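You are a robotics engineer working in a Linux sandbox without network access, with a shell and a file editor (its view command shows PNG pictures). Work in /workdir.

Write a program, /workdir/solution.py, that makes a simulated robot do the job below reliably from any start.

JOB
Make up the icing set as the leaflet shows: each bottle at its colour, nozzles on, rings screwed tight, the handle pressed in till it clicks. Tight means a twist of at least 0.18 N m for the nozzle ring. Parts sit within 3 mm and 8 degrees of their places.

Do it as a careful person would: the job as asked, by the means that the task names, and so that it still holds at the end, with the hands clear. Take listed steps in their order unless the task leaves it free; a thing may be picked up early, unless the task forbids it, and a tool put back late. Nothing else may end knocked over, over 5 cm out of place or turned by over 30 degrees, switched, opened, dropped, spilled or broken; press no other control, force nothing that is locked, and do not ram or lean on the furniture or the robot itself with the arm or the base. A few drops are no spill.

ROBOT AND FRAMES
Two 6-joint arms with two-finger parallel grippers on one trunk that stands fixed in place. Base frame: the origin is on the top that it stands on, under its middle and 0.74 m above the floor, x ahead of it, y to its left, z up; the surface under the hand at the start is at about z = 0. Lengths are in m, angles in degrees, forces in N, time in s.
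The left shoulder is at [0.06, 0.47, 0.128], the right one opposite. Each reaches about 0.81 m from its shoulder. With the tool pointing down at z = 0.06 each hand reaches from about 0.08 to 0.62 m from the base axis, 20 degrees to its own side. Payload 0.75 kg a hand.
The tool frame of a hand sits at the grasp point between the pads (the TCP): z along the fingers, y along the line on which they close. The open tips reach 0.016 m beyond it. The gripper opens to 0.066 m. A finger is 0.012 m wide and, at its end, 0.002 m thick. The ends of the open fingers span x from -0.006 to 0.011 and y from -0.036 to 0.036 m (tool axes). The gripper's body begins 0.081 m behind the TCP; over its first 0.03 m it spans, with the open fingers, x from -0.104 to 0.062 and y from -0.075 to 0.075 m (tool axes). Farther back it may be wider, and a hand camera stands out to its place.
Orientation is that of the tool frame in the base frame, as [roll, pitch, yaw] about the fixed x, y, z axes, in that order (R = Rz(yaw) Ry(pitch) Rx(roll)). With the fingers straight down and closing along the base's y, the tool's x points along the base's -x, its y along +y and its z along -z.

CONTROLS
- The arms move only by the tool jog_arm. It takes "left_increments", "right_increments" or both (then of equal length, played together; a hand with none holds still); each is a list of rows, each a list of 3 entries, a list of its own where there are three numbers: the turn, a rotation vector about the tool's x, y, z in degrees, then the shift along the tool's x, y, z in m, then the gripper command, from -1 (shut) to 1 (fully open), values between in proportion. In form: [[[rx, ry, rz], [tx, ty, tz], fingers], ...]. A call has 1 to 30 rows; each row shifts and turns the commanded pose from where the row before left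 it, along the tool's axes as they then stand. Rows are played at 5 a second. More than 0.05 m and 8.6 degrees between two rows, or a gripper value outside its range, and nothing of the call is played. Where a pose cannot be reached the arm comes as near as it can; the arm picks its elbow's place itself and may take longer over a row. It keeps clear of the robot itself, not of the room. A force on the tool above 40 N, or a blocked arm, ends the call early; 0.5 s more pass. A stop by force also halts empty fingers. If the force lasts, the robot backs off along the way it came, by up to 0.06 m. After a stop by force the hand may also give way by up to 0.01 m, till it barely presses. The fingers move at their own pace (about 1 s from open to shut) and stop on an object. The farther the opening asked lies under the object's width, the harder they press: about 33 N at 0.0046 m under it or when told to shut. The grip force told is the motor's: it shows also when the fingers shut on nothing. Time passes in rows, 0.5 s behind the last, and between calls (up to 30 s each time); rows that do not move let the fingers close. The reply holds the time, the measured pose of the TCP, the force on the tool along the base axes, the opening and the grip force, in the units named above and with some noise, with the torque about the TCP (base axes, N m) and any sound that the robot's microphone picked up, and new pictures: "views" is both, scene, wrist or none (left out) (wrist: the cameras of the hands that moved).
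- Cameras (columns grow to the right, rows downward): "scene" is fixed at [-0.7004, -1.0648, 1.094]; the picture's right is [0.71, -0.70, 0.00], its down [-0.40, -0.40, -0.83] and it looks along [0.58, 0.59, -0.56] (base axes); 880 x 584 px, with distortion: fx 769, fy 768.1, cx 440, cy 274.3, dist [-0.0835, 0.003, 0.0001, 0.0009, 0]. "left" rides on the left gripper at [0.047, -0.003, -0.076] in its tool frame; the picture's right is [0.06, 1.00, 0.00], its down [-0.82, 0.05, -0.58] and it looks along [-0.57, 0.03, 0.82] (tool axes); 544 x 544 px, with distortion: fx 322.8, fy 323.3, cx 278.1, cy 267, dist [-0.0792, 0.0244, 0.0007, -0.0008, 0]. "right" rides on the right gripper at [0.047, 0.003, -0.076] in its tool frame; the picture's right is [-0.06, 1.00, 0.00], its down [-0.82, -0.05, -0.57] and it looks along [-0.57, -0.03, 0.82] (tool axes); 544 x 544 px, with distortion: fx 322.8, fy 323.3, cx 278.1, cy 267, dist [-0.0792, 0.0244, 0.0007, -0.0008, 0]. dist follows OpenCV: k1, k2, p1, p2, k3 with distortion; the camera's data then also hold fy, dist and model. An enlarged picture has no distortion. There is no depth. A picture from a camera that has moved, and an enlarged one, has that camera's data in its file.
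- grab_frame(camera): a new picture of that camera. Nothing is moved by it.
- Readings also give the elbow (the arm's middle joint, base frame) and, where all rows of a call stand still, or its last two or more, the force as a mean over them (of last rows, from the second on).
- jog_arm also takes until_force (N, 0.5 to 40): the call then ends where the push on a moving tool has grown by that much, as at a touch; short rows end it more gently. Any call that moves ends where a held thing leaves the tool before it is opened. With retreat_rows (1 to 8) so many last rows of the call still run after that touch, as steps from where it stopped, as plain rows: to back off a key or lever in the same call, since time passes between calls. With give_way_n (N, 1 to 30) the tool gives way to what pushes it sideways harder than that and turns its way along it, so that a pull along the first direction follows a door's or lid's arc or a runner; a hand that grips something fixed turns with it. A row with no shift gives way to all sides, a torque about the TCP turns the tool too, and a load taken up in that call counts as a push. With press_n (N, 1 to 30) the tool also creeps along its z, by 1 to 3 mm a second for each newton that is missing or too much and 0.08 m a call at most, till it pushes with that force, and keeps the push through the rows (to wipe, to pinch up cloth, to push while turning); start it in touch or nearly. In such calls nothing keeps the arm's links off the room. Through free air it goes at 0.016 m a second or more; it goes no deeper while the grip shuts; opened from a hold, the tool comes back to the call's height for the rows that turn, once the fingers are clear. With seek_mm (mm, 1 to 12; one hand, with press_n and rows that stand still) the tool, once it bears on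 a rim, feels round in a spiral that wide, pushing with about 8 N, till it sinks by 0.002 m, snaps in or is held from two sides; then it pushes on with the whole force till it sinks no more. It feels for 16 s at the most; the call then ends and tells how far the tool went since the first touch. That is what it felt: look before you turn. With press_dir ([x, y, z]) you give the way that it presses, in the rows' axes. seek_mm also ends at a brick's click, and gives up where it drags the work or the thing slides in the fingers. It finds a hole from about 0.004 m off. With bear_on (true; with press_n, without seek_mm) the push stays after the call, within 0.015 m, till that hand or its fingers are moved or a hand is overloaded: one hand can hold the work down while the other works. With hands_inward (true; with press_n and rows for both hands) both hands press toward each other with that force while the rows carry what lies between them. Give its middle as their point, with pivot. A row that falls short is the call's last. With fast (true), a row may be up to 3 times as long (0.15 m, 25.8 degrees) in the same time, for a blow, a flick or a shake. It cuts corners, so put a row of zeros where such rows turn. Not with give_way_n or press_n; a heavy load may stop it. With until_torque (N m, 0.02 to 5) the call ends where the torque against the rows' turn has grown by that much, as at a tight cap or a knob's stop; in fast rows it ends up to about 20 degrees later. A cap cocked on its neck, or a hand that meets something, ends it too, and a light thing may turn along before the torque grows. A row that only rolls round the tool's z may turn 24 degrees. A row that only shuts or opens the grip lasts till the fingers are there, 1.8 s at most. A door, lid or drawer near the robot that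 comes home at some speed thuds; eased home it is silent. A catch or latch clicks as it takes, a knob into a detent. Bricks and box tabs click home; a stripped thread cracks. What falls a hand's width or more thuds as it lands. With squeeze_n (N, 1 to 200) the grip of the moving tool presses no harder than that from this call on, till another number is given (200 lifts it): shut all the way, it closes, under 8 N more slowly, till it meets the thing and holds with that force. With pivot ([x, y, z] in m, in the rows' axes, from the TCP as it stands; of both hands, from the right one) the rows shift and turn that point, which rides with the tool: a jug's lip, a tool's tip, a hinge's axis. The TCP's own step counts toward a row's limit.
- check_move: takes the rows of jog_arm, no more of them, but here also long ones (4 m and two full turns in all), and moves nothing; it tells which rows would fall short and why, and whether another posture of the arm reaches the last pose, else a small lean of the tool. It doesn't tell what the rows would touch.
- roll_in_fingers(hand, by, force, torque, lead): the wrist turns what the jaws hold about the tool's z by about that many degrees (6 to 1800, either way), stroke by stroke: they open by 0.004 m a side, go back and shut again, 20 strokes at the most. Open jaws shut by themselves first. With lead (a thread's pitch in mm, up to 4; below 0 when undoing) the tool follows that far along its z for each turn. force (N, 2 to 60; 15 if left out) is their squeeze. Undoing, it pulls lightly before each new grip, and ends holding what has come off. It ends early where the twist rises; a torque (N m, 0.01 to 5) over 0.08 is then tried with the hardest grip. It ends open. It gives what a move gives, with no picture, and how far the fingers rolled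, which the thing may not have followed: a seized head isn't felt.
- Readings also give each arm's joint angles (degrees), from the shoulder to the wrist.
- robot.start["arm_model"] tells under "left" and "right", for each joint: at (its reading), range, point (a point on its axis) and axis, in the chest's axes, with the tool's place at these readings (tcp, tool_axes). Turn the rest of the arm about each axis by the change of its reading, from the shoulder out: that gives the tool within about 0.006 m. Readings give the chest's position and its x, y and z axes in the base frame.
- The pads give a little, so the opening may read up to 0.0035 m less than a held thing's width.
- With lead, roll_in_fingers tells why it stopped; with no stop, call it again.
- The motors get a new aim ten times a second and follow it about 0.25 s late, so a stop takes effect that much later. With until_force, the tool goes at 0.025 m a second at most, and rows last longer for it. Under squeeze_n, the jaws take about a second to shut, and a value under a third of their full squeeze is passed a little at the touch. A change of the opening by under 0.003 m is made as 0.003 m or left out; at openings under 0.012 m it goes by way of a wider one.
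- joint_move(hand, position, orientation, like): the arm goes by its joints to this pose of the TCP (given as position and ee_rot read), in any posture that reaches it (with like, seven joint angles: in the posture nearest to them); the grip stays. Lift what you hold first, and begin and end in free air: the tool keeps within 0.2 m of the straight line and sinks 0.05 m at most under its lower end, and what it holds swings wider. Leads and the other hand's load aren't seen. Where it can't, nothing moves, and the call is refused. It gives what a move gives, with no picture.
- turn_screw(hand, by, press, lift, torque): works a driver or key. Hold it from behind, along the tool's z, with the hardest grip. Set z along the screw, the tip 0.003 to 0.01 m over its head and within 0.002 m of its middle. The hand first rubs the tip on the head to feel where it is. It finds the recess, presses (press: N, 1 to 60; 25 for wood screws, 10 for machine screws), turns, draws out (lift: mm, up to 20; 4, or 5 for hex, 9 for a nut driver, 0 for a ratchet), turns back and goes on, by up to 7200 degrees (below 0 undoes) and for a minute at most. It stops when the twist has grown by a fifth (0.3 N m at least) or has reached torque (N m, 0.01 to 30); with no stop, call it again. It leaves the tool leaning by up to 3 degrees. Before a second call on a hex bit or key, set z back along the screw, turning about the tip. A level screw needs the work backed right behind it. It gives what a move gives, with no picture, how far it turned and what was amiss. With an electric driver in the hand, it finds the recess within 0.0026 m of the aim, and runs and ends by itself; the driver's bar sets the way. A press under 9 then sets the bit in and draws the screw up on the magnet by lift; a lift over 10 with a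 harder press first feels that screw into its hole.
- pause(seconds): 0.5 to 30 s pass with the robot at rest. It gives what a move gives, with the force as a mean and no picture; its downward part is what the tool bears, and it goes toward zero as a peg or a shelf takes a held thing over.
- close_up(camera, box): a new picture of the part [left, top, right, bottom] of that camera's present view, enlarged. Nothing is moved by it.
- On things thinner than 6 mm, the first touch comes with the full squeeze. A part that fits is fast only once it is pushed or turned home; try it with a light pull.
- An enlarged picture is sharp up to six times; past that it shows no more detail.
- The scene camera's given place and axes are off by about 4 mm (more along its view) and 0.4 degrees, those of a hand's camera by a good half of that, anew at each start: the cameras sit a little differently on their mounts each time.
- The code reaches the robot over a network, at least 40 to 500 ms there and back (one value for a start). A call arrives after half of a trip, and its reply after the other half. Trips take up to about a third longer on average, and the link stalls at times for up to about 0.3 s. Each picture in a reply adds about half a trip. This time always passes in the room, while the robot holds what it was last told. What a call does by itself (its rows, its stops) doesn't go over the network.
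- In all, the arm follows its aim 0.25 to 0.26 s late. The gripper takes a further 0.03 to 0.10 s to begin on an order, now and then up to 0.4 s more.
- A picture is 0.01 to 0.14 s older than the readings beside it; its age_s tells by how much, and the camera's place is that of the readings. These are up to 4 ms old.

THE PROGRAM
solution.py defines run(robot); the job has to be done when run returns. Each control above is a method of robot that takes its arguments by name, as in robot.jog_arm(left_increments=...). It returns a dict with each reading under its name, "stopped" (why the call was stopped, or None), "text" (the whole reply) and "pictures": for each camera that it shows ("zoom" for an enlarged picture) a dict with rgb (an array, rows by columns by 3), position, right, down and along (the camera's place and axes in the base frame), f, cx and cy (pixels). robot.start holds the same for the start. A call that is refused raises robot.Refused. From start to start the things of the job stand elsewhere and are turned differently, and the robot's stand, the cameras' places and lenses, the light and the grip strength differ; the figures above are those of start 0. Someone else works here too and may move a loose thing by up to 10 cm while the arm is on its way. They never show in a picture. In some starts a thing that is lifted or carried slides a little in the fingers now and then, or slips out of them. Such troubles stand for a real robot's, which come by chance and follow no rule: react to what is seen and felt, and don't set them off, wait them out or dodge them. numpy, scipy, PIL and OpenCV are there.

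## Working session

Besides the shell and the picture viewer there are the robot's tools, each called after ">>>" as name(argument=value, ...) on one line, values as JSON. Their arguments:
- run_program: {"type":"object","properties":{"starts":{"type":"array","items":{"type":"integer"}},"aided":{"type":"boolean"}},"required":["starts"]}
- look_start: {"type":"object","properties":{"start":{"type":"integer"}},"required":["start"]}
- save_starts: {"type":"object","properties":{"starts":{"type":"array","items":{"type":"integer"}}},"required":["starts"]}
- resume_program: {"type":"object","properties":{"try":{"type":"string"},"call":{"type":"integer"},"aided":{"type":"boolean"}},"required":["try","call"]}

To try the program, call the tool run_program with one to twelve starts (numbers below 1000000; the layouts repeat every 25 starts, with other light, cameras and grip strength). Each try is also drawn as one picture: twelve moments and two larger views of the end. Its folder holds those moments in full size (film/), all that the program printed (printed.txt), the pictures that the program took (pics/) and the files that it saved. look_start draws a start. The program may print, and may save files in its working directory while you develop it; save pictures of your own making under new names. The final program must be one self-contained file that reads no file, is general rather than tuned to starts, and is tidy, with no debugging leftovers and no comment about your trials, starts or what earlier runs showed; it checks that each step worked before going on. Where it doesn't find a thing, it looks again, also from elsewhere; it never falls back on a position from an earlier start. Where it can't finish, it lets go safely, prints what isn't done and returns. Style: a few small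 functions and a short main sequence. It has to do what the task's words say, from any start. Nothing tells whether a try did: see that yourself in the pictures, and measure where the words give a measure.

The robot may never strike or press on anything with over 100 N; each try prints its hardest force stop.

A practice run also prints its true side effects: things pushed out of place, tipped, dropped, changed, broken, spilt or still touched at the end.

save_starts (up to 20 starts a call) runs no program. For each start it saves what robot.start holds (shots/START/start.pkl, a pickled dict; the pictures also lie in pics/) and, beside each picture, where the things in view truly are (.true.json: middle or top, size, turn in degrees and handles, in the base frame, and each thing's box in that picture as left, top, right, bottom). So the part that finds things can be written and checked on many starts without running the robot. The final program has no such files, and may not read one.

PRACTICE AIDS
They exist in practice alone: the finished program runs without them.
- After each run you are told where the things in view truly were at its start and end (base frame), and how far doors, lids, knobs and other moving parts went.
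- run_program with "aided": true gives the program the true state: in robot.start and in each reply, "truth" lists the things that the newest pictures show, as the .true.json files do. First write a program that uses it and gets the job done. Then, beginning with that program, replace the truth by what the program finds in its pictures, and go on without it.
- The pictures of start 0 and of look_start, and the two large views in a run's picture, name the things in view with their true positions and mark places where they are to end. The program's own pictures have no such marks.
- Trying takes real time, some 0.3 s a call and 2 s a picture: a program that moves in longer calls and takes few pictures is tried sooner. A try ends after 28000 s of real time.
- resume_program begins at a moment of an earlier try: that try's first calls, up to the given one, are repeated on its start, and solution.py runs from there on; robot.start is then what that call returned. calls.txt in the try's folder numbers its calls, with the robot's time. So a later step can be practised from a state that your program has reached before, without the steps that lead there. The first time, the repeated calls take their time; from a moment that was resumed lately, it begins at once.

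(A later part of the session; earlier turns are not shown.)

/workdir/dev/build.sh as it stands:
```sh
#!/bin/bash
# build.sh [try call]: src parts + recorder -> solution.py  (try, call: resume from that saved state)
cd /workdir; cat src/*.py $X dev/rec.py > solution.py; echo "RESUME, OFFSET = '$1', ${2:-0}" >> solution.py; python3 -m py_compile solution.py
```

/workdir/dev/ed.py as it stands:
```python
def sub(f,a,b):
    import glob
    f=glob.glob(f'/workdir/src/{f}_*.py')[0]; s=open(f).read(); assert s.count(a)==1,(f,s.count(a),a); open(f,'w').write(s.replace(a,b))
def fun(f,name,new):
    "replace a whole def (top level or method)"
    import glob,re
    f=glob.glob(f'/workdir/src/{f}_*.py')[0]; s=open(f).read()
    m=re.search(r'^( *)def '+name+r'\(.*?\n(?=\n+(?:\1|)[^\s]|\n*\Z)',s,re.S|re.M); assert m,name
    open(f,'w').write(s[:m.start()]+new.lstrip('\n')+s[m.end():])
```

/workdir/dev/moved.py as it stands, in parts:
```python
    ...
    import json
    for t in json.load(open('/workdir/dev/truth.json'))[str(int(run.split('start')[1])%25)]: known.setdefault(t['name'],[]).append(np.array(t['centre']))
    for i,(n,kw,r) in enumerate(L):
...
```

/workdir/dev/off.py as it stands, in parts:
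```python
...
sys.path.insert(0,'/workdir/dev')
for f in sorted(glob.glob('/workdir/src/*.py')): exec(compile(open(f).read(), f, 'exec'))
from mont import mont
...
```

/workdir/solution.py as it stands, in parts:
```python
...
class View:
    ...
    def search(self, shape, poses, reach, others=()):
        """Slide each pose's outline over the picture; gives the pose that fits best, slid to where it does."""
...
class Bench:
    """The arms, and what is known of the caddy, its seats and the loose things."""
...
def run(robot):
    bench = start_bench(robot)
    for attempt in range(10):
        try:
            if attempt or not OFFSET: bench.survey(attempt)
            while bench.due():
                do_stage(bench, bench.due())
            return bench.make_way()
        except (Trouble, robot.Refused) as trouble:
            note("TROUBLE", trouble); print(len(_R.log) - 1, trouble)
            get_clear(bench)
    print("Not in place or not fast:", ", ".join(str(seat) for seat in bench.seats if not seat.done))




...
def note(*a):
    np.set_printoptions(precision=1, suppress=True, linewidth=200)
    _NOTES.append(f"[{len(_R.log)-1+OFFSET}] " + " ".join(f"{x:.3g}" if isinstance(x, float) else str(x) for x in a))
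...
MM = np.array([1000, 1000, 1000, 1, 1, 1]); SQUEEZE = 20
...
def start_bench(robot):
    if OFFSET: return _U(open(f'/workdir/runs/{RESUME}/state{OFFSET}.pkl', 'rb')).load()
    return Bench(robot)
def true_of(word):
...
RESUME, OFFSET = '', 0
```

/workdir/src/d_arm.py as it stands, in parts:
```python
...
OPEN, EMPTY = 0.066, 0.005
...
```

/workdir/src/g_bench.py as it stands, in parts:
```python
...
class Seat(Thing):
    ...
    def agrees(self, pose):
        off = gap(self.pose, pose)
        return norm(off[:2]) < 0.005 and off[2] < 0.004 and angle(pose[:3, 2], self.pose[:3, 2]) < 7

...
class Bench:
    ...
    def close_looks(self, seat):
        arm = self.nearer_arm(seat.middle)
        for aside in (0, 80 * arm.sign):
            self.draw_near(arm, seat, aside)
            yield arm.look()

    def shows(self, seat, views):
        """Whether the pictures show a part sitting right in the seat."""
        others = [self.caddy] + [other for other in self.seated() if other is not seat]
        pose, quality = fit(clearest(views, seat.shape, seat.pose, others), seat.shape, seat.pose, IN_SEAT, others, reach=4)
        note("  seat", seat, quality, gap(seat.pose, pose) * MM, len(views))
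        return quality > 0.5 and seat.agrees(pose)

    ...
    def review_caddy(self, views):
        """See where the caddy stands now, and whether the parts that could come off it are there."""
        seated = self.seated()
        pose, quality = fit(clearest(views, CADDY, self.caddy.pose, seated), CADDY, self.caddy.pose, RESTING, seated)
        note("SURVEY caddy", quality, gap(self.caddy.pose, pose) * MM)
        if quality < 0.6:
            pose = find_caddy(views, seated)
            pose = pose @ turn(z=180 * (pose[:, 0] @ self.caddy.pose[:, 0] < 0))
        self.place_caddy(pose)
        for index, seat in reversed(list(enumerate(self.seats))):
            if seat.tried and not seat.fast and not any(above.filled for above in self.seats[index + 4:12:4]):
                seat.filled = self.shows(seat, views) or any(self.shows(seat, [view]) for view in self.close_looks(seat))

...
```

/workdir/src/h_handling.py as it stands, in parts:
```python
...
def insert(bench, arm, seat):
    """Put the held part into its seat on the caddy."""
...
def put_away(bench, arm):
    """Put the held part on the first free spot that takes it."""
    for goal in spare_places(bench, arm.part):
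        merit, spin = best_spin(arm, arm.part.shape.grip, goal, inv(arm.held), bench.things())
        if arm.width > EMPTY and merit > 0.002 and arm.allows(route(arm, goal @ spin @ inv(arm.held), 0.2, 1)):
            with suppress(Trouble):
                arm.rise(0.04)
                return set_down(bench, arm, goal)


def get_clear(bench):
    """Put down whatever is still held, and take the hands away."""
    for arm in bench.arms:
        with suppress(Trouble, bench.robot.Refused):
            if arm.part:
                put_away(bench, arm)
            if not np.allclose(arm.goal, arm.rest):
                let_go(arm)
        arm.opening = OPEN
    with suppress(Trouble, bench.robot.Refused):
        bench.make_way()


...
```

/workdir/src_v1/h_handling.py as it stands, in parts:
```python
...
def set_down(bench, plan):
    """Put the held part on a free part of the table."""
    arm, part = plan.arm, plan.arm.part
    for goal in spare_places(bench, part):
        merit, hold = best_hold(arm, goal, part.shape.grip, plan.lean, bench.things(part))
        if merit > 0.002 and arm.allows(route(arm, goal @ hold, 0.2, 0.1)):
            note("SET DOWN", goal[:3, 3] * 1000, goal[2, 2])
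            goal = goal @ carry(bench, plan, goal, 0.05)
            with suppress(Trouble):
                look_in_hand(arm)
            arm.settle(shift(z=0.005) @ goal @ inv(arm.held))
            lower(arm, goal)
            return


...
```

```bash
cd /workdir && cat > /tmp/p.py <<'EOF'
import sys; sys.path.insert(0,'/workdir/dev')
from ed import *
sub('g','''    def shows(self, seat, views):''','''    def shows(self, seat, views, enough):''')
sub('g','return quality > 0.5 and seat.agrees(pose)','return quality > enough and seat.agrees(pose)')
sub('g','seat.filled = self.shows(seat, views) or any(self.shows(seat, [view]) for view in self.close_looks(seat))',
 'seat.filled = self.shows(seat, views, 0.5) or any(self.shows(seat, [view], 0.68) for view in self.close_looks(seat))')
sub('h','if arm.width > EMPTY and merit > 0.002 and','if merit > 0.002 and')
sub('h','''            if arm.part:
                put_away(bench, arm)''','''            arm.reply = bench.robot.pause(seconds=1.5)
            if arm.part and arm.width > EMPTY:
                put_away(bench, arm)''')
EOF
python3 /tmp/p.py && dev/build.sh && ls runs | tail -12 && d=$(ls -d runs/030_* | head -1) && ls $d | head -30 && sed -n 100,104p $d/calls.txt | cut -c1-400; df -h /workdir | tail -1; du -sh runs; cat dev/scr.py dev/moved.py dev/n.sh
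```

```text
029_start114
029_start115
029_start117
029_start122
029_start123
029_start124
030_start114
030_start115
030_start124
030_start142
030_start145
030_start206
calls.txt
film
film.png
img0.pkl
log.pkl
notes.txt
pics
printed.txt
solution.py
state120.pkl
state165.pkl
state210.pkl
state265.pkl
state306.pkl
state344.pkl
state377.pkl
state430.pkl
state462.pkl
state508.pkl
state541.pkl
state587.pkl
state603.pkl
state78.pkl
100 223.8 s check_move
101 224.3 s check_move
102 224.8 s check_move
103 225.4 s check_move
104 230.4 s jog_arm
/dev/vda        252G  2.2G   79G   3% /
686M	runs
import sys,re
for run in sys.argv[1:]:
    out=''; on=False
    for l in open(f'/workdir/runs/{run}/notes.txt'):
        w=l.split()
        if w[1]=='SCREW': out+=f'\n{run[-2:]} {w[0]}{w[2][0]}{w[3]}/{float(w[4]):.0f} '; on=True
        elif w[1]=='STATE': on=False
        elif not on: continue
        elif w[1]=='width': out+='|'
        elif w[1]=='free': out+='f '
        elif w[1]=='twist': out+=f'{float(w[2])*100:.0f} '
        elif w[1]=='SAID' and 'row' in l: out+=('OUT' if 'left the tool' in l else 'S')+re.search(r'row (\d+)',l)[1]+': '
        elif w[1]=='turned': out+=f'={w[2]} '
        elif w[1]=='ring': out+='@'+w[3]
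    print(re.sub(r'(OUT\d+: )(-?\d+ )+',r'\1',out.strip()).replace('|f =316 ','F'))
# moved.py run: jumps of true places that are not explained by carrying
import pickle,sys,numpy as np
for run in sys.argv[1:]:
    L=pickle.load(open(f'/workdir/runs/{run}/log.pkl','rb')); known={}; out=[]
    import json
    for t in json.load(open('/workdir/dev/truth.json'))[str(int(run.split('start')[1])%25)]: known.setdefault(t['name'],[]).append(np.array(t['centre']))
    for i,(n,kw,r) in enumerate(L):
        if not isinstance(r,dict): continue
        if 'left the tool' in str(r.get('stopped')): s='left' if 'left_increments' in kw else 'right'; out.append(f"[{i}] DROP at {r[s+'_position']} {r.get('heard')}")
        if n!='grab_frame': 
            if 'left_width' in r: last=r
            continue
        for t in r.get('truth',[]):
            c=np.array(t['centre'])
            if any(np.linalg.norm(c-last[s+'_position'])<.1 and last[s+'_gripper_force']>3 for s in('left','right')): continue
            if all(np.linalg.norm(c-k)>.006 for k in known.get(t['name'],[])):
                known.setdefault(t['name'],[]).append(c)
                if not(t['tilt']<4 and any(abs(c[2]-z)<.0015 for z in(.061,.119,.106,.099,.109,.103))): out.append(f"[{i}] {t['name']} {t['centre']} tilt {t['tilt']}")
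    print(run,*out,sep='\n   ')
#!/bin/bash
# n.sh run from to [grep -v pattern]
awk -v a=$2 -v b=$3 '{n=substr($1,2)+0} n>=a && n<=b' /workdir/runs/$1/notes.txt | grep -v "${4:-zzzz}" | cut -c1-${W:-170}
```

>>> run_program(starts=[301,302,306,307,308,316,318,319,320,321])

```text
start 301: the program ran to its end; ended at 1529 s after 850 calls; force stops 0; side effects: none; picture: runs/031_start301/film.png
truly, at the start (base frame, m): icing caddy middle [0.344, -0.106, 0.031], turned -96.0 degrees; pink icing bottle middle [0.411, -0.424, 0.049], turned 55.0 degrees; star nozzle middle [0.185, -0.04, 0.016], turned 55.0 degrees; yellow icing bottle middle [0.411, 0.108, 0.049], turned -26.0 degrees; star nozzle middle [0.277, 0.146, 0.016], turned 122.0 degrees; blue icing bottle middle [0.433, -0.321, 0.049], turned 40.0 degrees; star nozzle middle [0.342, 0.051, 0.016], turned -125.0 degrees; green icing bottle middle [0.571, 0.151, 0.049], turned -146.0 degrees; star nozzle middle [0.419, 0.041, 0.016], turned 54.0 degrees; nozzle ring middle [0.099, -0.21, 0.009], turned 176.0 degrees; nozzle ring middle [0.177, -0.258, 0.009], turned -95.0 degrees; nozzle ring middle [0.296, -0.274, 0.009], turned 7.0 degrees; caddy handle middle [0.401, 0.278, 0.012], turned 65.0 degrees; handle block middle [0.28, 0.24, 0.014], turned -90.0 degrees; icing set leaflet middle [0.619, -0.138, 0.133], turned -80.0 degrees
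truly, at the end (base frame, m): icing caddy middle [0.344, -0.106, 0.031], turned -96.0 degrees; pink icing bottle middle [0.401, -0.059, 0.061], turned 172.0 degrees; star nozzle middle [0.391, -0.163, 0.118], turned 20.0 degrees; yellow icing bottle middle [0.391, -0.163, 0.061], turned -8.0 degrees; star nozzle middle [0.298, -0.049, 0.118], turned 105.0 degrees; blue icing bottle middle [0.297, -0.049, 0.061], turned 82.0 degrees; star nozzle middle [0.287, -0.152, 0.118], turned 75.0 degrees; green icing bottle middle [0.287, -0.153, 0.061], turned 172.0 degrees; star nozzle middle [0.401, -0.059, 0.118], turned 60.0 degrees; nozzle ring middle [0.297, -0.049, 0.099], turned 162.0 degrees; nozzle ring middle [0.287, -0.153, 0.099], turned -65.0 degrees; nozzle ring middle [0.391, -0.163, 0.099], turned -10.0 degrees; nozzle ring middle [0.401, -0.059, 0.099], turned 14.0 degrees; caddy handle middle [0.344, -0.106, 0.108], turned 94.0 degrees; handle block middle [0.28, 0.24, 0.014], turned -90.0 degrees
real 1874 cpu 113

start 302: the program ran to its end; ended at 1388 s after 856 calls; force stops 0; side effects: none; picture: runs/031_start302/film.png
truly, at the start (base frame, m): icing caddy middle [0.33, -0.04, 0.031], turned -90.0 degrees; pink icing bottle middle [0.407, -0.433, 0.049], turned -137.0 degrees; star nozzle middle [0.173, 0.085, 0.016], turned 119.0 degrees; yellow icing bottle middle [0.398, 0.147, 0.049], turned 167.0 degrees; blue icing bottle middle [0.416, -0.205, 0.049], turned 176.0 degrees; star nozzle middle [0.288, 0.11, 0.016], turned 55.0 degrees; green icing bottle middle [0.395, 0.282, 0.049], turned -89.0 degrees; star nozzle middle [0.335, 0.211, 0.016], turned -116.0 degrees; nozzle ring middle [0.128, -0.06,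 0.009], turned -81.0 degrees; nozzle ring middle [0.158, -0.132, 0.009], turned -47.0 degrees; nozzle ring middle [0.316, -0.209, 0.009], turned -127.0 degrees; nozzle ring middle [0.226, -0.276, 0.009], turned 119.0 degrees; caddy handle middle [0.232, 0.229, 0.074], turned -91.0 degrees; handle block middle [0.232, 0.229, 0.014], turned -91.0 degrees; icing set leaflet middle [0.582, -0.127, 0.133], turned -91.0 degrees
truly, at the end (base frame, m): icing caddy middle [0.33, -0.04, 0.031], turned -90.0 degrees; pink icing bottle middle [0.382, 0.012, 0.061], turned -92.0 degrees; star nozzle middle [0.382, -0.092, 0.118], turned 102.0 degrees; yellow icing bottle middle [0.382, -0.092, 0.061], turned 88.0 degrees; star nozzle middle [0.278, -0.092, 0.118], turned -101.0 degrees; blue icing bottle middle [0.278, 0.012, 0.061], turned -93.0 degrees; star nozzle middle [0.278, 0.012, 0.118], turned 29.0 degrees; green icing bottle middle [0.278, -0.092, 0.061], turned 177.0 degrees; star nozzle middle [0.383, 0.012, 0.118], turned -118.0 degrees; nozzle ring middle [0.382, 0.012, 0.099], turned -106.0 degrees; nozzle ring middle [0.382, -0.092, 0.099], turned -42.0 degrees; nozzle ring middle [0.278, 0.012, 0.099], turned -108.0 degrees; nozzle ring middle [0.278, -0.092, 0.099], turned 153.0 degrees; caddy handle middle [0.33, -0.04, 0.108], turned -91.0 degrees; handle block middle [0.232, 0.23, 0.014], turned -91.0 degrees
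real 1754 cpu 112

start 306: the program ran to its end; ended at 1809 s after 912 calls; force stops 0; side effects: none; picture: runs/031_start306/film.png
truly, at the start (base frame, m): icing caddy middle [0.293, -0.003, 0.031], turned -5.0 degrees; pink icing bottle middle [0.315, -0.298, 0.049], turned 78.0 degrees; star nozzle middle [0.071, 0.078, 0.016], turned -117.0 degrees; yellow icing bottle middle [0.357, 0.176, 0.049], turned -100.0 degrees; star nozzle middle [-0.011, 0.129, 0.016], turned 105.0 degrees; blue icing bottle middle [0.372, -0.21, 0.049], turned 169.0 degrees; star nozzle middle [0.173, 0.194, 0.016], turned -144.0 degrees; green icing bottle middle [0.392, 0.317, 0.049], turned 156.0 degrees; star nozzle middle [0.272, 0.243, 0.016], turned 170.0 degrees; nozzle ring middle [0.069, -0.107, 0.009], turned 86.0 degrees; nozzle ring middle [0.253, -0.369, 0.009], turned -47.0 degrees; nozzle ring middle [0.18, -0.156, 0.009], turned -59.0 degrees; nozzle ring middle [0.101, -0.204, 0.009], turned -135.0 degrees; caddy handle middle [0.223, 0.281, 0.012], turned -103.0 degrees; icing set leaflet middle [0.577, -0.106, 0.133], turned -98.0 degrees; handle block middle [0.23, 0.34, 0.014], turned -90.0 degrees
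truly, at the end (base frame, m): icing caddy middle [0.293, -0.003, 0.031], turned -5.0 degrees; pink icing bottle middle [0.246, 0.053, 0.061], turned 83.0 degrees; star nozzle middle [0.34, -0.059, 0.118], turned -82.0 degrees; yellow icing bottle middle [0.35, 0.044, 0.061], turned 173.0 degrees; star nozzle middle [0.247, 0.053, 0.118], turned -174.0 degrees; blue icing bottle middle [0.237, -0.051, 0.061], turned 173.0 degrees; star nozzle middle [0.237, -0.051, 0.118], turned -94.0 degrees; green icing bottle middle [0.341, -0.06, 0.061], turned 83.0 degrees; star nozzle middle [0.35, 0.043, 0.118], turned -163.0 degrees; nozzle ring middle [0.35, 0.044, 0.099], turned 12.0 degrees; nozzle ring middle [0.341, -0.06, 0.099], turned 14.0 degrees; nozzle ring middle [0.237, -0.051, 0.099], turned -74.0 degrees; nozzle ring middle [0.246, 0.053, 0.099], turned -151.0 degrees; caddy handle middle [0.293, -0.003, 0.108], turned 102.0 degrees; handle block middle [0.23, 0.34, 0.014], turned -90.0 degrees
265 the nozzle is not where it should be
real 2076 cpu 143

start 307: the program ran to its end; ended at 1687 s after 870 calls; force stops 0; side effects: none; picture: runs/031_start307/film.png
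truly, at the start (base frame, m): icing caddy middle [0.351, -0.013, 0.031], turned -86.0 degrees; pink icing bottle middle [0.452, -0.332, 0.049], turned 132.0 degrees; star nozzle middle [0.159, 0.009, 0.016], turned 133.0 degrees; yellow icing bottle middle [0.415, 0.184, 0.049], turned 128.0 degrees; star nozzle middle [0.143, 0.109, 0.016], turned -49.0 degrees; blue icing bottle middle [0.449, -0.213, 0.049], turned 118.0 degrees; star nozzle middle [0.177, 0.059, 0.016], turned -58.0 degrees; green icing bottle middle [0.461, 0.255, 0.049], turned 0.0 degrees; star nozzle middle [0.174, 0.2, 0.016], turned 38.0 degrees; nozzle ring middle [0.189, -0.133, 0.009], turned -45.0 degrees; nozzle ring middle [0.239, -0.269, 0.009], turned 71.0 degrees; nozzle ring middle [0.363, -0.235, 0.009], turned -102.0 degrees; nozzle ring middle [0.358, -0.347, 0.009], turned 104.0 degrees; caddy handle middle [0.383, 0.386, 0.012], turned 63.0 degrees; handle block middle [0.28, 0.29, 0.014], turned -90.0 degrees; icing set leaflet middle [0.629, -0.13, 0.133], turned -95.0 degrees
truly, at the end (base frame, m): icing caddy middle [0.351, -0.012, 0.031], turned -86.0 degrees; pink icing bottle middle [0.4, 0.043, 0.061], turned -179.0 degrees; star nozzle middle [0.302, -0.068, 0.118], turned 113.0 degrees; yellow icing bottle middle [0.406, -0.061, 0.061], turned 1.0 degrees; star nozzle middle [0.4, 0.042, 0.118], turned -34.0 degrees; blue icing bottle middle [0.296, 0.036, 0.061], turned -179.0 degrees; star nozzle middle [0.407, -0.061, 0.118], turned -87.0 degrees; green icing bottle middle [0.303, -0.068, 0.061], turned -89.0 degrees; star nozzle middle [0.296, 0.036, 0.118], turned 39.0 degrees; nozzle ring middle [0.406, -0.061, 0.099], turned -50.0 degrees; nozzle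 ring middle [0.4, 0.043, 0.099], turned 65.0 degrees; nozzle ring middle [0.296, 0.036, 0.099], turned -50.0 degrees; nozzle ring middle [0.303, -0.068, 0.099], turned 167.0 degrees; caddy handle middle [0.351, -0.012, 0.108], turned 113.0 degrees; handle block middle [0.28, 0.29, 0.014], turned -90.0 degrees
real 1993 cpu 114

start 308: the program ran to its end; ended at 1655 s after 888 calls; force stops 0; side effects: none; picture: runs/031_start308/film.png
truly, at the start (base frame, m): icing caddy middle [0.295, -0.008, 0.031], turned 165.0 degrees; pink icing bottle middle [0.419, -0.295, 0.049], turned -114.0 degrees; star nozzle middle [0.05, 0.076, 0.016], turned 51.0 degrees; yellow icing bottle middle [0.404, 0.188, 0.049], turned -113.0 degrees; star nozzle middle [0.13, 0.177, 0.016], turned 29.0 degrees; blue icing bottle middle [0.408, -0.179, 0.049], turned -170.0 degrees; star nozzle middle [0.184, 0.18, 0.016], turned 83.0 degrees; green icing bottle middle [0.322, 0.211, 0.049], turned -30.0 degrees; star nozzle middle [0.163, 0.227, 0.016], turned -80.0 degrees; nozzle ring middle [0.083, -0.103, 0.009], turned -66.0 degrees; nozzle ring middle [0.112, -0.198, 0.009], turned -175.0 degrees; nozzle ring middle [0.253, -0.194, 0.009], turned -85.0 degrees; nozzle ring middle [0.329, -0.211, 0.009], turned -141.0 degrees; caddy handle middle [0.356, 0.362, 0.012], turned 175.0 degrees; handle block middle [0.23, 0.34, 0.014], turned -90.0 degrees; icing set leaflet middle [0.588, -0.053, 0.133], turned -95.0 degrees
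truly, at the end (base frame, m): icing caddy middle [0.295, -0.008, 0.031], turned 165.0 degrees; pink icing bottle middle [0.332, -0.072, 0.061], turned -107.0 degrees; star nozzle middle [0.332, -0.072, 0.118], turned 68.0 degrees; yellow icing bottle middle [0.231, -0.044, 0.061], turned 162.0 degrees; star nozzle middle [0.231, -0.044, 0.118], turned 28.0 degrees; blue icing bottle middle [0.359, 0.029, 0.061], turned -108.0 degrees; star nozzle middle [0.359, 0.029, 0.118], turned 79.0 degrees; green icing bottle middle [0.258, 0.056, 0.061], turned -107.0 degrees; star nozzle middle [0.258, 0.056, 0.118], turned -83.0 degrees; nozzle ring middle [0.359, 0.029, 0.099], turned 0.0 degrees; nozzle ring middle [0.332, -0.072, 0.099], turned 159.0 degrees; nozzle ring middle [0.231, -0.044, 0.099], turned -81.0 degrees; nozzle ring middle [0.258, 0.056, 0.099], turned -122.0 degrees; caddy handle middle [0.295, -0.008, 0.108], turned 151.0 degrees; handle block middle [0.23, 0.34, 0.014], turned -90.0 degrees
781 stopped in row 5 (left hand): the held thing left the tool; the commanded pose is now the measured one
real 1903 cpu 121

start 316: the program ran to its end; ended at 1666 s after 834 calls; force stops 0; side effects: none; picture: runs/031_start316/film.png
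truly, at the start (base frame, m): icing caddy middle [0.326, 0.025, 0.031], turned -98.0 degrees; pink icing bottle middle [0.456, -0.318, 0.049], turned 178.0 degrees; star nozzle middle [0.099, 0.124, 0.016], turned 128.0 degrees; yellow icing bottle middle [0.365, 0.181, 0.049], turned -178.0 degrees; star nozzle middle [0.166, 0.3, 0.016], turned -153.0 degrees; blue icing bottle middle [0.39, -0.191, 0.049], turned -57.0 degrees; star nozzle middle [0.169, 0.168, 0.016], turned -101.0 degrees; green icing bottle middle [0.403, 0.312, 0.049], turned 4.0 degrees; star nozzle middle [0.293, 0.197, 0.016], turned -155.0 degrees; nozzle ring middle [0.077, -0.079, 0.009], turned -52.0 degrees; nozzle ring middle [0.211, -0.134, 0.009], turned 26.0 degrees; nozzle ring middle [0.387, -0.266, 0.009], turned -48.0 degrees; caddy handle middle [0.307, 0.339, 0.012], turned -133.0 degrees; icing set leaflet middle [0.579, 0.088, 0.133], turned -90.0 degrees; handle block middle [0.23, 0.34, 0.014], turned -90.0 degrees
truly, at the end (base frame, m): icing caddy middle [0.326, 0.025, 0.031], turned -98.0 degrees; pink icing bottle middle [0.384, 0.07, 0.061], turned -100.0 degrees; star nozzle middle [0.37, -0.033, 0.118], turned 83.0 degrees; yellow icing bottle middle [0.371, -0.033, 0.061], turned 170.0 degrees; star nozzle middle [0.268, -0.019, 0.118], turned 152.0 degrees; blue icing bottle middle [0.281, 0.084, 0.061], turned -10.0 degrees; star nozzle middle [0.384, 0.07, 0.118], turned -81.0 degrees; green icing bottle middle [0.268, -0.02, 0.061], turned -100.0 degrees; star nozzle middle [0.281, 0.084, 0.118], turned -163.0 degrees; nozzle ring middle [0.384, 0.07, 0.099], turned -71.0 degrees; nozzle ring middle [0.281, 0.084, 0.099], turned -104.0 degrees;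 nozzle ring middle [0.371, -0.033, 0.099], turned -8.0 degrees; nozzle ring middle [0.268, -0.02, 0.099], turned -18.0 degrees; caddy handle middle [0.326, 0.025, 0.108], turned 120.0 degrees; handle block middle [0.23, 0.34, 0.014], turned -90.0 degrees
real 1984 cpu 122

start 318: the program ran to its end; ended at 1297 s after 807 calls; force stops 0; side effects: none; picture: runs/031_start318/film.png
truly, at the start (base frame, m): icing caddy middle [0.298, 0.11, 0.031], turned -91.0 degrees; pink icing bottle middle [0.288, -0.226, 0.049], turned 151.0 degrees; star nozzle middle [0.134, 0.131, 0.016], turned -86.0 degrees; yellow icing bottle middle [0.31, 0.277, 0.049], turned 169.0 degrees; star nozzle middle [0.136, 0.266, 0.016], turned 119.0 degrees; blue icing bottle middle [0.365, -0.086, 0.049], turned -136.0 degrees; star nozzle middle [0.147, 0.186, 0.016], turned -59.0 degrees; green icing bottle middle [0.412, 0.305, 0.049], turned 127.0 degrees; star nozzle middle [0.188, 0.241, 0.016], turned -85.0 degrees; nozzle ring middle [0.068, -0.093, 0.009], turned 173.0 degrees; nozzle ring middle [0.129, -0.129, 0.009], turned 73.0 degrees; nozzle ring middle [0.159, -0.008, 0.009], turned -106.0 degrees; nozzle ring middle [0.194, -0.148, 0.009], turned 79.0 degrees; caddy handle middle [0.169, 0.338, 0.074], turned -121.0 degrees; icing set leaflet middle [0.582, 0.061, 0.133], turned -90.0 degrees; handle block middle [0.169, 0.338, 0.014], turned -121.0 degrees
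truly, at the end (base frame, m): icing caddy middle [0.298, 0.11, 0.031], turned -91.0 degrees; pink icing bottle middle [0.351, 0.161, 0.061], turned 176.0 degrees; star nozzle middle [0.35, 0.161, 0.118], turned -67.0 degrees; yellow icing bottle middle [0.349, 0.057, 0.061], turned 86.0 degrees; star nozzle middle [0.247, 0.164, 0.118], turned -157.0 degrees; blue icing bottle middle [0.247, 0.163, 0.061], turned 176.0 degrees; star nozzle middle [0.349, 0.058, 0.118], turned -66.0 degrees; green icing bottle middle [0.245, 0.059, 0.061], turned 86.0 degrees; star nozzle middle [0.245, 0.059, 0.118], turned -58.0 degrees; nozzle ring middle [0.351, 0.161, 0.099], turned 145.0 degrees; nozzle ring middle [0.349, 0.057, 0.099], turned 74.0 degrees; nozzle ring middle [0.247, 0.163, 0.099], turned -87.0 degrees; nozzle ring middle [0.245, 0.059, 0.099], turned -54.0 degrees; caddy handle middle [0.298, 0.11, 0.108], turned -137.0 degrees; handle block middle [0.169, 0.338, 0.014], turned -121.0 degrees
real 1687 cpu 119

start 319: the program ran to its end; ended at 1393 s after 875 calls; force stops 0; side effects: none; picture: runs/031_start319/film.png
truly, at the start (base frame, m): icing caddy middle [0.33, 0.06, 0.031], turned -90.0 degrees; pink icing bottle middle [0.458, -0.232, 0.049], turned 152.0 degrees; star nozzle middle [0.156, 0.201, 0.016], turned -39.0 degrees; yellow icing bottle middle [0.364, 0.233, 0.049], turned 145.0 degrees; star nozzle middle [0.215, 0.204, 0.016], turned 18.0 degrees; blue icing bottle middle [0.444, -0.102, 0.049], turned -15.0 degrees; star nozzle middle [0.155, 0.105, 0.016], turned -56.0 degrees; green icing bottle middle [0.444, 0.267, 0.049], turned 2.0 degrees; star nozzle middle [0.215, 0.317, 0.016], turned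 -132.0 degrees; nozzle ring middle [0.251, -0.101, 0.009], turned -54.0 degrees; nozzle ring middle [0.116, -0.154, 0.009], turned -106.0 degrees; nozzle ring middle [0.341, -0.163, 0.009], turned 17.0 degrees; nozzle ring middle [0.155, -0.083, 0.009], turned 49.0 degrees; caddy handle middle [0.269, 0.484, 0.012], turned 81.0 degrees; handle block middle [0.28, 0.39, 0.014], turned -90.0 degrees; icing set leaflet middle [0.631, 0.037, 0.133], turned -89.0 degrees
truly, at the end (base frame, m): icing caddy middle [0.33, 0.06, 0.031], turned -90.0 degrees; pink icing bottle middle [0.382, 0.112, 0.061], turned 177.0 degrees; star nozzle middle [0.278, 0.113, 0.118], turned -14.0 degrees; yellow icing bottle middle [0.382, 0.008, 0.061], turned 88.0 degrees; star nozzle middle [0.278, 0.009, 0.118], turned -21.0 degrees; blue icing bottle middle [0.278, 0.112, 0.061], turned -3.0 degrees; star nozzle middle [0.382, 0.008, 0.118], turned -47.0 degrees; green icing bottle middle [0.278, 0.008, 0.061], turned -93.0 degrees; star nozzle middle [0.382, 0.112, 0.118], turned -134.0 degrees; nozzle ring middle [0.278, 0.112, 0.099], turned -49.0 degrees; nozzle ring middle [0.278, 0.008, 0.099], turned -116.0 degrees; nozzle ring middle [0.382, 0.008, 0.099], turned 34.0 degrees; nozzle ring middle [0.382, 0.112, 0.099], turned 26.0 degrees; caddy handle middle [0.33, 0.06, 0.108], turned 93.0 degrees; handle block middle [0.28, 0.39, 0.014], turned -90.0 degrees
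real 1812 cpu 123

start 320: the program ran to its end; ended at 1863 s after 1144 calls; force stops 0; side effects: none; picture: runs/031_start320/film.png
truly, at the start (base frame, m): icing caddy middle [0.235, 0.129, 0.031], turned 3.0 degrees; pink icing bottle middle [0.316, -0.221, 0.049], turned 126.0 degrees; star nozzle middle [0.141, 0.302, 0.016], turned 20.0 degrees; yellow icing bottle middle [0.384, 0.196, 0.049], turned -9.0 degrees; star nozzle middle [0.148, 0.367, 0.016], turned -80.0 degrees; blue icing bottle middle [0.345, -0.077, 0.049], turned -102.0 degrees; star nozzle middle [0.339, 0.275, 0.016], turned -58.0 degrees; green icing bottle middle [0.361, 0.375, 0.049], turned 102.0 degrees; star nozzle middle [0.243, 0.272, 0.016], turned -66.0 degrees; nozzle ring middle [0.174, -0.056, 0.009], turned -112.0 degrees; nozzle ring middle [0.24, -0.189, 0.009], turned -142.0 degrees; nozzle ring middle [0.263, -0.042, 0.009], turned 20.0 degrees; nozzle ring middle [0.239, -0.123, 0.009], turned -60.0 degrees; caddy handle middle [0.348, 0.509, 0.012], turned 28.0 degrees; icing set leaflet middle [0.535, 0.177, 0.133], turned -90.0 degrees; handle block middle [0.23, 0.44, 0.014], turned -90.0 degrees
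truly, at the end (base frame, m): icing caddy middle [0.235, 0.129, 0.031], turned 3.0 degrees; pink icing bottle middle [0.181, 0.178, 0.061], turned -180.0 degrees; star nozzle middle [0.291, 0.079, 0.118], turned 4.0 degrees; yellow icing bottle middle [0.285, 0.183, 0.061], turned -90.0 degrees; star nozzle middle [0.181, 0.178, 0.118], turned -92.0 degrees; blue icing bottle middle [0.186, 0.074, 0.061], turned -90.0 degrees; star nozzle middle [0.285, 0.183, 0.118], turned -43.0 degrees; green icing bottle middle [0.29, 0.079, 0.061], turned 0.0 degrees; star nozzle middle [0.186, 0.074, 0.118], turned 136.0 degrees; nozzle ring middle [0.285, 0.183, 0.099], turned -42.0 degrees; nozzle ring middle [0.186, 0.074, 0.099], turned -135.0 degrees; nozzle ring middle [0.181, 0.178, 0.099], turned -32.0 degrees; nozzle ring middle [0.29, 0.079, 0.099], turned -83.0 degrees; caddy handle middle [0.235, 0.129, 0.108], turned 104.0 degrees; handle block middle [0.23, 0.44, 0.014], turned -90.0 degrees; icing set leaflet middle [0.535, 0.177, 0.133], turned -90.0 degrees
344 the nozzle is not where it should be
569 there is no way to take the nozzle
real 2112 cpu 172

start 321: the program ran to its end; ended at 1698 s after 926 calls; force stops 0; side effects: none; picture: runs/031_start321/film.png
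truly, at the start (base frame, m): icing caddy middle [0.377, 0.007, 0.031], turned 0.0 degrees; pink icing bottle middle [0.429, -0.292, 0.049], turned 157.0 degrees; star nozzle middle [0.189, 0.025, 0.016], turned 114.0 degrees; yellow icing bottle middle [0.33, 0.203, 0.049], turned 162.0 degrees; star nozzle middle [0.192, 0.29, 0.016], turned 13.0 degrees; blue icing bottle middle [0.381, -0.179, 0.049], turned -13.0 degrees; star nozzle middle [0.332, 0.139, 0.016], turned -59.0 degrees; green icing bottle middle [0.439, 0.219, 0.049], turned 44.0 degrees; star nozzle middle [0.182, 0.173, 0.016], turned -12.0 degrees; nozzle ring middle [0.186, -0.044, 0.009], turned 140.0 degrees; nozzle ring middle [0.172, -0.253, 0.009], turned 86.0 degrees; nozzle ring middle [0.186, -0.142, 0.009], turned -99.0 degrees; nozzle ring middle [0.308, -0.266, 0.009], turned -100.0 degrees; caddy handle middle [0.332, 0.322, 0.012], turned 76.0 degrees; handle block middle [0.28, 0.34, 0.014], turned -90.0 degrees; icing set leaflet middle [0.61, 0.057, 0.133], turned -84.0 degrees
truly, at the end (base frame, m): icing caddy middle [0.377, 0.007, 0.031], turned 0.0 degrees; pink icing bottle middle [0.325, 0.059, 0.061], turned 178.0 degrees; star nozzle middle [0.43, -0.044, 0.118], turned 85.0 degrees; yellow icing bottle middle [0.429, 0.06, 0.061], turned 88.0 degrees; star nozzle middle [0.325, -0.045, 0.118], turned 11.0 degrees; blue icing bottle middle [0.325, -0.045, 0.061], turned -2.0 degrees; star nozzle middle [0.325, 0.059, 0.118], turned -155.0 degrees; green icing bottle middle [0.429, -0.044, 0.061], turned -2.0 degrees; star nozzle middle [0.43, 0.06, 0.118], turned 19.0 degrees; nozzle ring middle [0.429, 0.06, 0.099], turned -153.0 degrees; nozzle ring middle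 [0.325, -0.045, 0.099], turned 81.0 degrees; nozzle ring middle [0.325, 0.059, 0.099], turned 71.0 degrees; nozzle ring middle [0.429, -0.045, 0.099], turned 137.0 degrees; caddy handle middle [0.377, 0.007, 0.108], turned 132.0 degrees; handle block middle [0.279, 0.341, 0.014], turned -90.0 degrees
real 2063 cpu 129
```

```bash
cd /workdir && R=$(cd runs; ls -d 031_*); python3 dev/scr.py $R; python3 dev/moved.py $R 2>&1 | tail -30; for r in $R; do echo -n "$r snap: "; grep -c snap runs/$r/notes.txt; done
```

```text
01 [504]r336/0 FFF|S7: 0 3 30 =140 |4 24 32 @90.8
01 [570]r336/0 FFF|S8: -0 4 25 29 16 18 22 26 40 =156 |-1 13 17 22 30 @91.1
01 [651]r336/0 FFF|S8: -3 12 22 40 =148 |-0 24 36 @91.3
01 [719]r336/0 FFF|S8: -4 9 26 34 =148 |1 21 34 @91
02 [504]r336/0 FFF|S8: -3 5 29 =144 |1 5 18 33 @92.2
02 [575]l336/0 FFF|S8: -3 3 20 39 =148 |-2 26 47 @91
02 [650]l336/0 FFF|S7: -2 3 24 38 =144 |-2 23 27 18 22 28 42 @91.3
02 [725]r336/0 FFF|S7: -1 17 32 =144 |-1 25 38 @91.9
06 [558]r336/0 FFF|S7: -0 -0 24 30 =144 |2 20 40 @91
06 [626]r336/0 FFF|S8: -3 5 28 39 =144 |0 27 28 23 10 10 19 22 30 @91.3
06 [707]l336/0 FFF|S7: -1 6 30 =144 |2 25 40 @91.8
06 [777]l336/0 FFF|S8: 0 3 32 =144 |2 25 42 @91.3
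07 [499]r336/0 FFF|S7: -2 2 31 =144 |3 7 13 6 23 30 @91.8
07 [568]l336/0 FFF|S7: -3 2 10 16 15 21 22 32 =152 |1 14 27 36 @90.6
07 [657]l336/0 FFF|S7: -1 10 27 46 =144 |3 30 @91.2
07 [724]r336/0 FFF|S7: -1 5 31 =144 |-1 10 16 20 23 32 @91.6
08 [486]r336/0 FFF|S8: -3 3 22 36 =148 |1 25 43 @91.1
08 [551]r336/0 FFF|S8: -2 1 24 44 =144 |1 12 39 @90.9
08 [622]l336/0 FFF|S7: -2 9 30 =140 |-1 3 16 22 33 @91.2
08 [698]l336/0 FFF|S8: 2 15 35 =148 |-0 20 43 @91
16 [487]r336/0 FFF|S7: -1 9 28 30 =144 |2 19 26 37 @91.2
16 [555]l336/0 FFF|S8: -2 4 20 44 =148 |-2 18 38 @90.5
16 [626]l336/0 FFF|S7: 0 8 38 =144 |-2 18 20 29 20 28 36 @90.9
16 [699]r336/0 FFF|S7: -3 15 30 =144 |-2 16 33 @91.2
18 [488]l336/0 FFF|S8: 0 18 38 =148 |3 22 37 @91.4
18 [554]l336/0 FFF|S7: -6 8 31 =140 |-2 17 41 @91.8
18 [618]l336/0 FFF|S7: -1 0 25 37 =144 |1 23 42 @91.7
18 [691]l336/0 FFF|S7: -2 6 28 34 =144 |1 27 44 @91.4
19 [498]l336/0 FFF|S7: -5 17 36 =144 |-1 21 38 @91.9
19 [565]l336/0 FFF|S7: -2 2 22 32 =144 |-4 21 40 @91.6
19 [633]l152/4 |f =132 |f =132 |f =132 |f =132 |f =132 |f =132 |f =132 |f =132 |S9: -2 16 26 30 =36 |3 21 27 32 @92.5
19 [751]l336/0 FFF|S7: 0 11 32 =140 |2 16 40 @91.7
20 [806]l336/0 FFF|S8: 1 5 14 30 =144 |0 17 18 20 23 31 @92.1
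20 [882]l336/0 FFF|S8: -2 6 11 35 =148 |1 23 39 @91.8
20 [956]l336/0 FFF|S7: -6 5 17 31 =144 |-1 18 36 @91.9
20 [1022]l336/0 FFF|S7: 1 5 14 27 34 =148 |-1 20 32 @91.3
21 [494]r336/0 FFF|S6: -4 13 32 =140 |-2 17 18 20 33 @91.2
21 [565]r172/4 |f =152 |f =152 |f =152 |f =152 |f =152 |f =152 |f =152 |S9: -4 13 22 26 30 =36 |3 15 19 22 25 33 @91.3
21 [677]l336/0 FFF|S8: -6 2 28 42 =148 |0 26 38 @91.9
21 [745]l336/0 FFF|S7: -2 12 37 =144 |4 23 29 38 @91.6
031_start301
031_start302
031_start306
031_start307
031_start308
   [781] DROP at [0.356, 0.3019, 0.0702] None
031_start316
031_start318
031_start319
031_start320
031_start321
031_start301 snap: 1
031_start302 snap: 1
031_start306 snap: 1
031_start307 snap: 1
031_start308 snap: 1
031_start316 snap: 1
031_start318 snap: 1
031_start319 snap: 1
031_start320 snap: 1
031_start321 snap: 1
```

```bash
cd /workdir && W=260 dev/n.sh 031_start308 755 860 'settle\|travel\|find'; echo; W=420 dev/n.sh 031_start320 335 680 'settle\|travel\|lower\|in hand\| caddy\|carry\|width\|find'
```

```text
[758]  width 34.3 27.4
[759]  twist -0.00487 [ 0.6 -0.6 -0.1 -0.3 -0.1 -0.1] 34.3
[761]  twist 0.199 [ 0.8 -0.6  0.  -0.3 -0.1 -1.4] 34.3
[763]  twist 0.434 [ 0.7 -0.6 -0.  -0.2 -0.2 -2.8] 34.3
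[766]  measure ring 0.926 [-0.2 -0.   0.4 -0.   0.5  0. ] 
[766] ring at 91
[767] STATE  cpu 109 sim 1.46e+03
[771] TAKE handle left 50 0.00728
[777]  measure handle 0.862 [-0.1  0.5  0.7  0.1 -0.  -0.2] 
[780]  width 28.5 27.1
[781] SAID time_s: 1479.8 | stopped in row 5 (left hand): the held thing left the tool; the commanded pose is now the measured one
[781] TROUBLE stopped in row 5 (left hand): the held thing left the tool; the commanded pose is now the measured one
[829] SURVEY caddy 0.959 [-0.  -0.1 -0.1 -0.1 -0.1 -0.1]
[829] STOCK [('leaflet', [637.0, -55.0, 133.0], 1), ('handle', [355.0, 364.0, 12.0], 86), ('block', [229.0, 341.0, 14.0], 0)]
[830] STATE  cpu 116 sim 1.57e+03
[834] TAKE handle left 60 0.00698
[838]  measure handle 0.898 [-0.1  0.2  0.6 -0.  -0.  -0.1] 
[841]  width 28.5 26.8
[843]  in hand 0.819 [ 0.4  0.2 -0.7 -0.   0.2  0.1] 28.5 
[843]  carry 0.011
[852]  in hand 0.989 [ 0.3  0.2  0.6 -0.  -0.3  0.1] 28.5 
[852]  caddy 0 0 [ 0.  0.  0.  0. -0. -0.]
[855]  in hand 0.979 [-0.9 -0.4  0.3  0.1 -0.4 -0.1] 28.5 
[856]  lower 15.7 [ 0.4 -0.4  0.2  0.  -0.1 -0. ] [0.3, 0.9, 3.7]
[857]  lower 6.87 [ 0.1  0.4 -0.4  0.   0.   0.2] [1.0, -0.1, 3.6]
[858]  lower -2 [-0.3  0.4 -2.1  0.2  0.  -0. ] [0.6, -1.0, 4.2]
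[859]  in hand 0.968 [-0.2  0.2  0.5 -0.  -0.2  0. ] 28.5 

[340] TAKE nozzle left -20 0.00271
[344]  measure nozzle 0.229 [ 3. -9. -0. -0.  0. -0.] 
[344] TROUBLE the nozzle is not where it should be
[392]   seat nozzle 0.77 [-0.  -0.3 -1.2 -0.2  2.6  0.2] 16
[392]   seat nozzle 0.73 [-0.3 -0.4 -0.1 -1.3  0.5 -0.1] 16
[392]   seat nozzle 0.812 [-0.2  0.  -1.  -0.8  0.6 -0. ] 16
[392]   seat pink bottle 0.811 [-0.2 -2.1  0.6  0.2  0.3  0. ] 16
[392] STOCK [('leaflet', [591.0, 182.0, 134.0], 1), ('ring', [249.0, -120.0, 9.0], 0), ('ring', [249.0, -187.0, 10.0], 0), ('ring', [272.0, -40.0, 9.0], 0), ('ring', [183.0, -53.0, 9.0], 0), ('handle', [353.0, 513.0, 11.0], 86), ('block', [236.0, 443.0, 14.0], 0), ('nozzle', [106.0, 329.0, 8.0], 105)]
[393] STATE  cpu 99 sim 605
[569] TROUBLE there is no way to take the nozzle
[629]   seat nozzle 0.829 [-0.3 -0.4 -0.2 -0.7  1.4 -0.1] 24
[629]   seat nozzle 0.758 [-0.5 -0.6 -1.1 -0.7  1.2 -0. ] 24
[629]   seat nozzle 0.773 [-0.6 -0.3 -0.3 -2.1  1.1 -0.2] 24
[629]   seat pink bottle 0.864 [ 0.3 -2.2  0.4  0.1 -0.  -0.3] 24
[629] STOCK [('leaflet', [591.0, 182.0, 134.0], 1), ('ring', [248.0, -120.0, 10.0], 0), ('ring', [273.0, -39.0, 9.0], 0), ('ring', [250.0, -186.0, 10.0], 0), ('ring', [183.0, -53.0, 9.0], 0), ('handle', [353.0, 512.0, 12.0], 86), ('block', [236.0, 443.0, 14.0], 0), ('nozzle', [100.0, 325.0, 16.0], 0)]
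[630] STATE  cpu 129 sim 814
[631] TAKE nozzle left 0 0.00481
[635]  measure nozzle 0.777 [ 0.8 -0.9 -0.1 -0.1  0.1 -0.2] 
[654]  measure nozzle 0.782 [-0.1  0.3 -0.1 -0.7  0.7 -0.1] 
[669]   seat nozzle 0.73 [ 0.5  0.5 -0.3  1.2 -0.6 -0. ] 4
[669]   seat nozzle 0.841 [-0.1 -0.1 -0.1 -0.3  0.5 -0. ] 4
[669]   seat nozzle 0.786 [ 0.1 -0.1 -0.1 -0.8 -0.3  0. ] 4
[669]   seat nozzle 0.782 [ 0.  -0.   0.6  0.7  1.   0.2] 4
[670] STATE  cpu 134 sim 877
[675] TAKE ring left 0 0.00947
[679]  measure ring 0.943 [ 0.3 -0.1  0.7 -0.   0.  -0.9] 
```

```bash
cd /workdir && cp -r src src_v4 && cat > dev/final.py <<'EOF'
# final.py [out]: src parts without the dev lines -> solution.py
import glob,re,sys
s=''.join(open(f).read() for f in sorted(glob.glob('/workdir/src/*.py')))
def sub(a,b):
    global s
    assert s.count(a)==1,a; s=s.replace(a,b)
sub('start_bench(robot)','Bench(robot)')
sub('if attempt or not OFFSET: ','')
sub('note("TROUBLE", trouble); print(len(_R.log) - 1, trouble)','print("Trouble:", trouble)')
s=''.join(l for l in s.splitlines(True) if not re.search(r'\bnote\(|save_state\(|thing\.score',l)).rstrip()+'\n'
assert not re.search(r'\b(MM|_R|OFFSET|said|truth\w*)\b',s)
open(sys.argv[1] if sys.argv[1:] else '/workdir/solution.py','w').write(s); compile(s,'s','exec')
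EOF
python3 dev/final.py /tmp/final.py && wc /tmp/final.py && (python3 -m pyflakes /tmp/final.py || true) 2>&1 | head; awk 'length>130{print FILENAME":"FNR": "length}' /tmp/final.py; python3 - <<'EOF'
import ast,re
s=open('/tmp/final.py').read(); t=ast.parse(s)
F=[(n.end_lineno-n.lineno+1,n.name) for n in ast.walk(t) if isinstance(n,ast.FunctionDef)]
print(len(F),sorted(F)[-10:])
names={n.name for n in ast.walk(t) if isinstance(n,(ast.FunctionDef,ast.ClassDef))}|{n.id for n in ast.walk(t) if isinstance(n,ast.Name) and isinstance(n.ctx,ast.Store)}|{n.attr for n in ast.walk(t) if isinstance(n,ast.Attribute) and isinstance(n.ctx,ast.Store)}
print([n for n in names if len(re.findall(r'\b'+n+r'\b',s))<2])
EOF
```

```text
 1274  7550 62624 /tmp/final.py
python3.13: No module named pyflakes
/tmp/final.py:458: 138
/tmp/final.py:747: 133
/tmp/final.py:944: 132
/tmp/final.py:1080: 133
/tmp/final.py:1119: 131
/tmp/final.py:1172: 132
136 [(15, 'best_spin'), (15, 'insert'), (15, 'take_stock'), (16, 'fill'), (17, 'travel'), (18, 'look_in_hand'), (20, 'fit'), (21, 'press_home'), (25, 'screw_tight'), (26, 'calibrate')]
['__str__']
```

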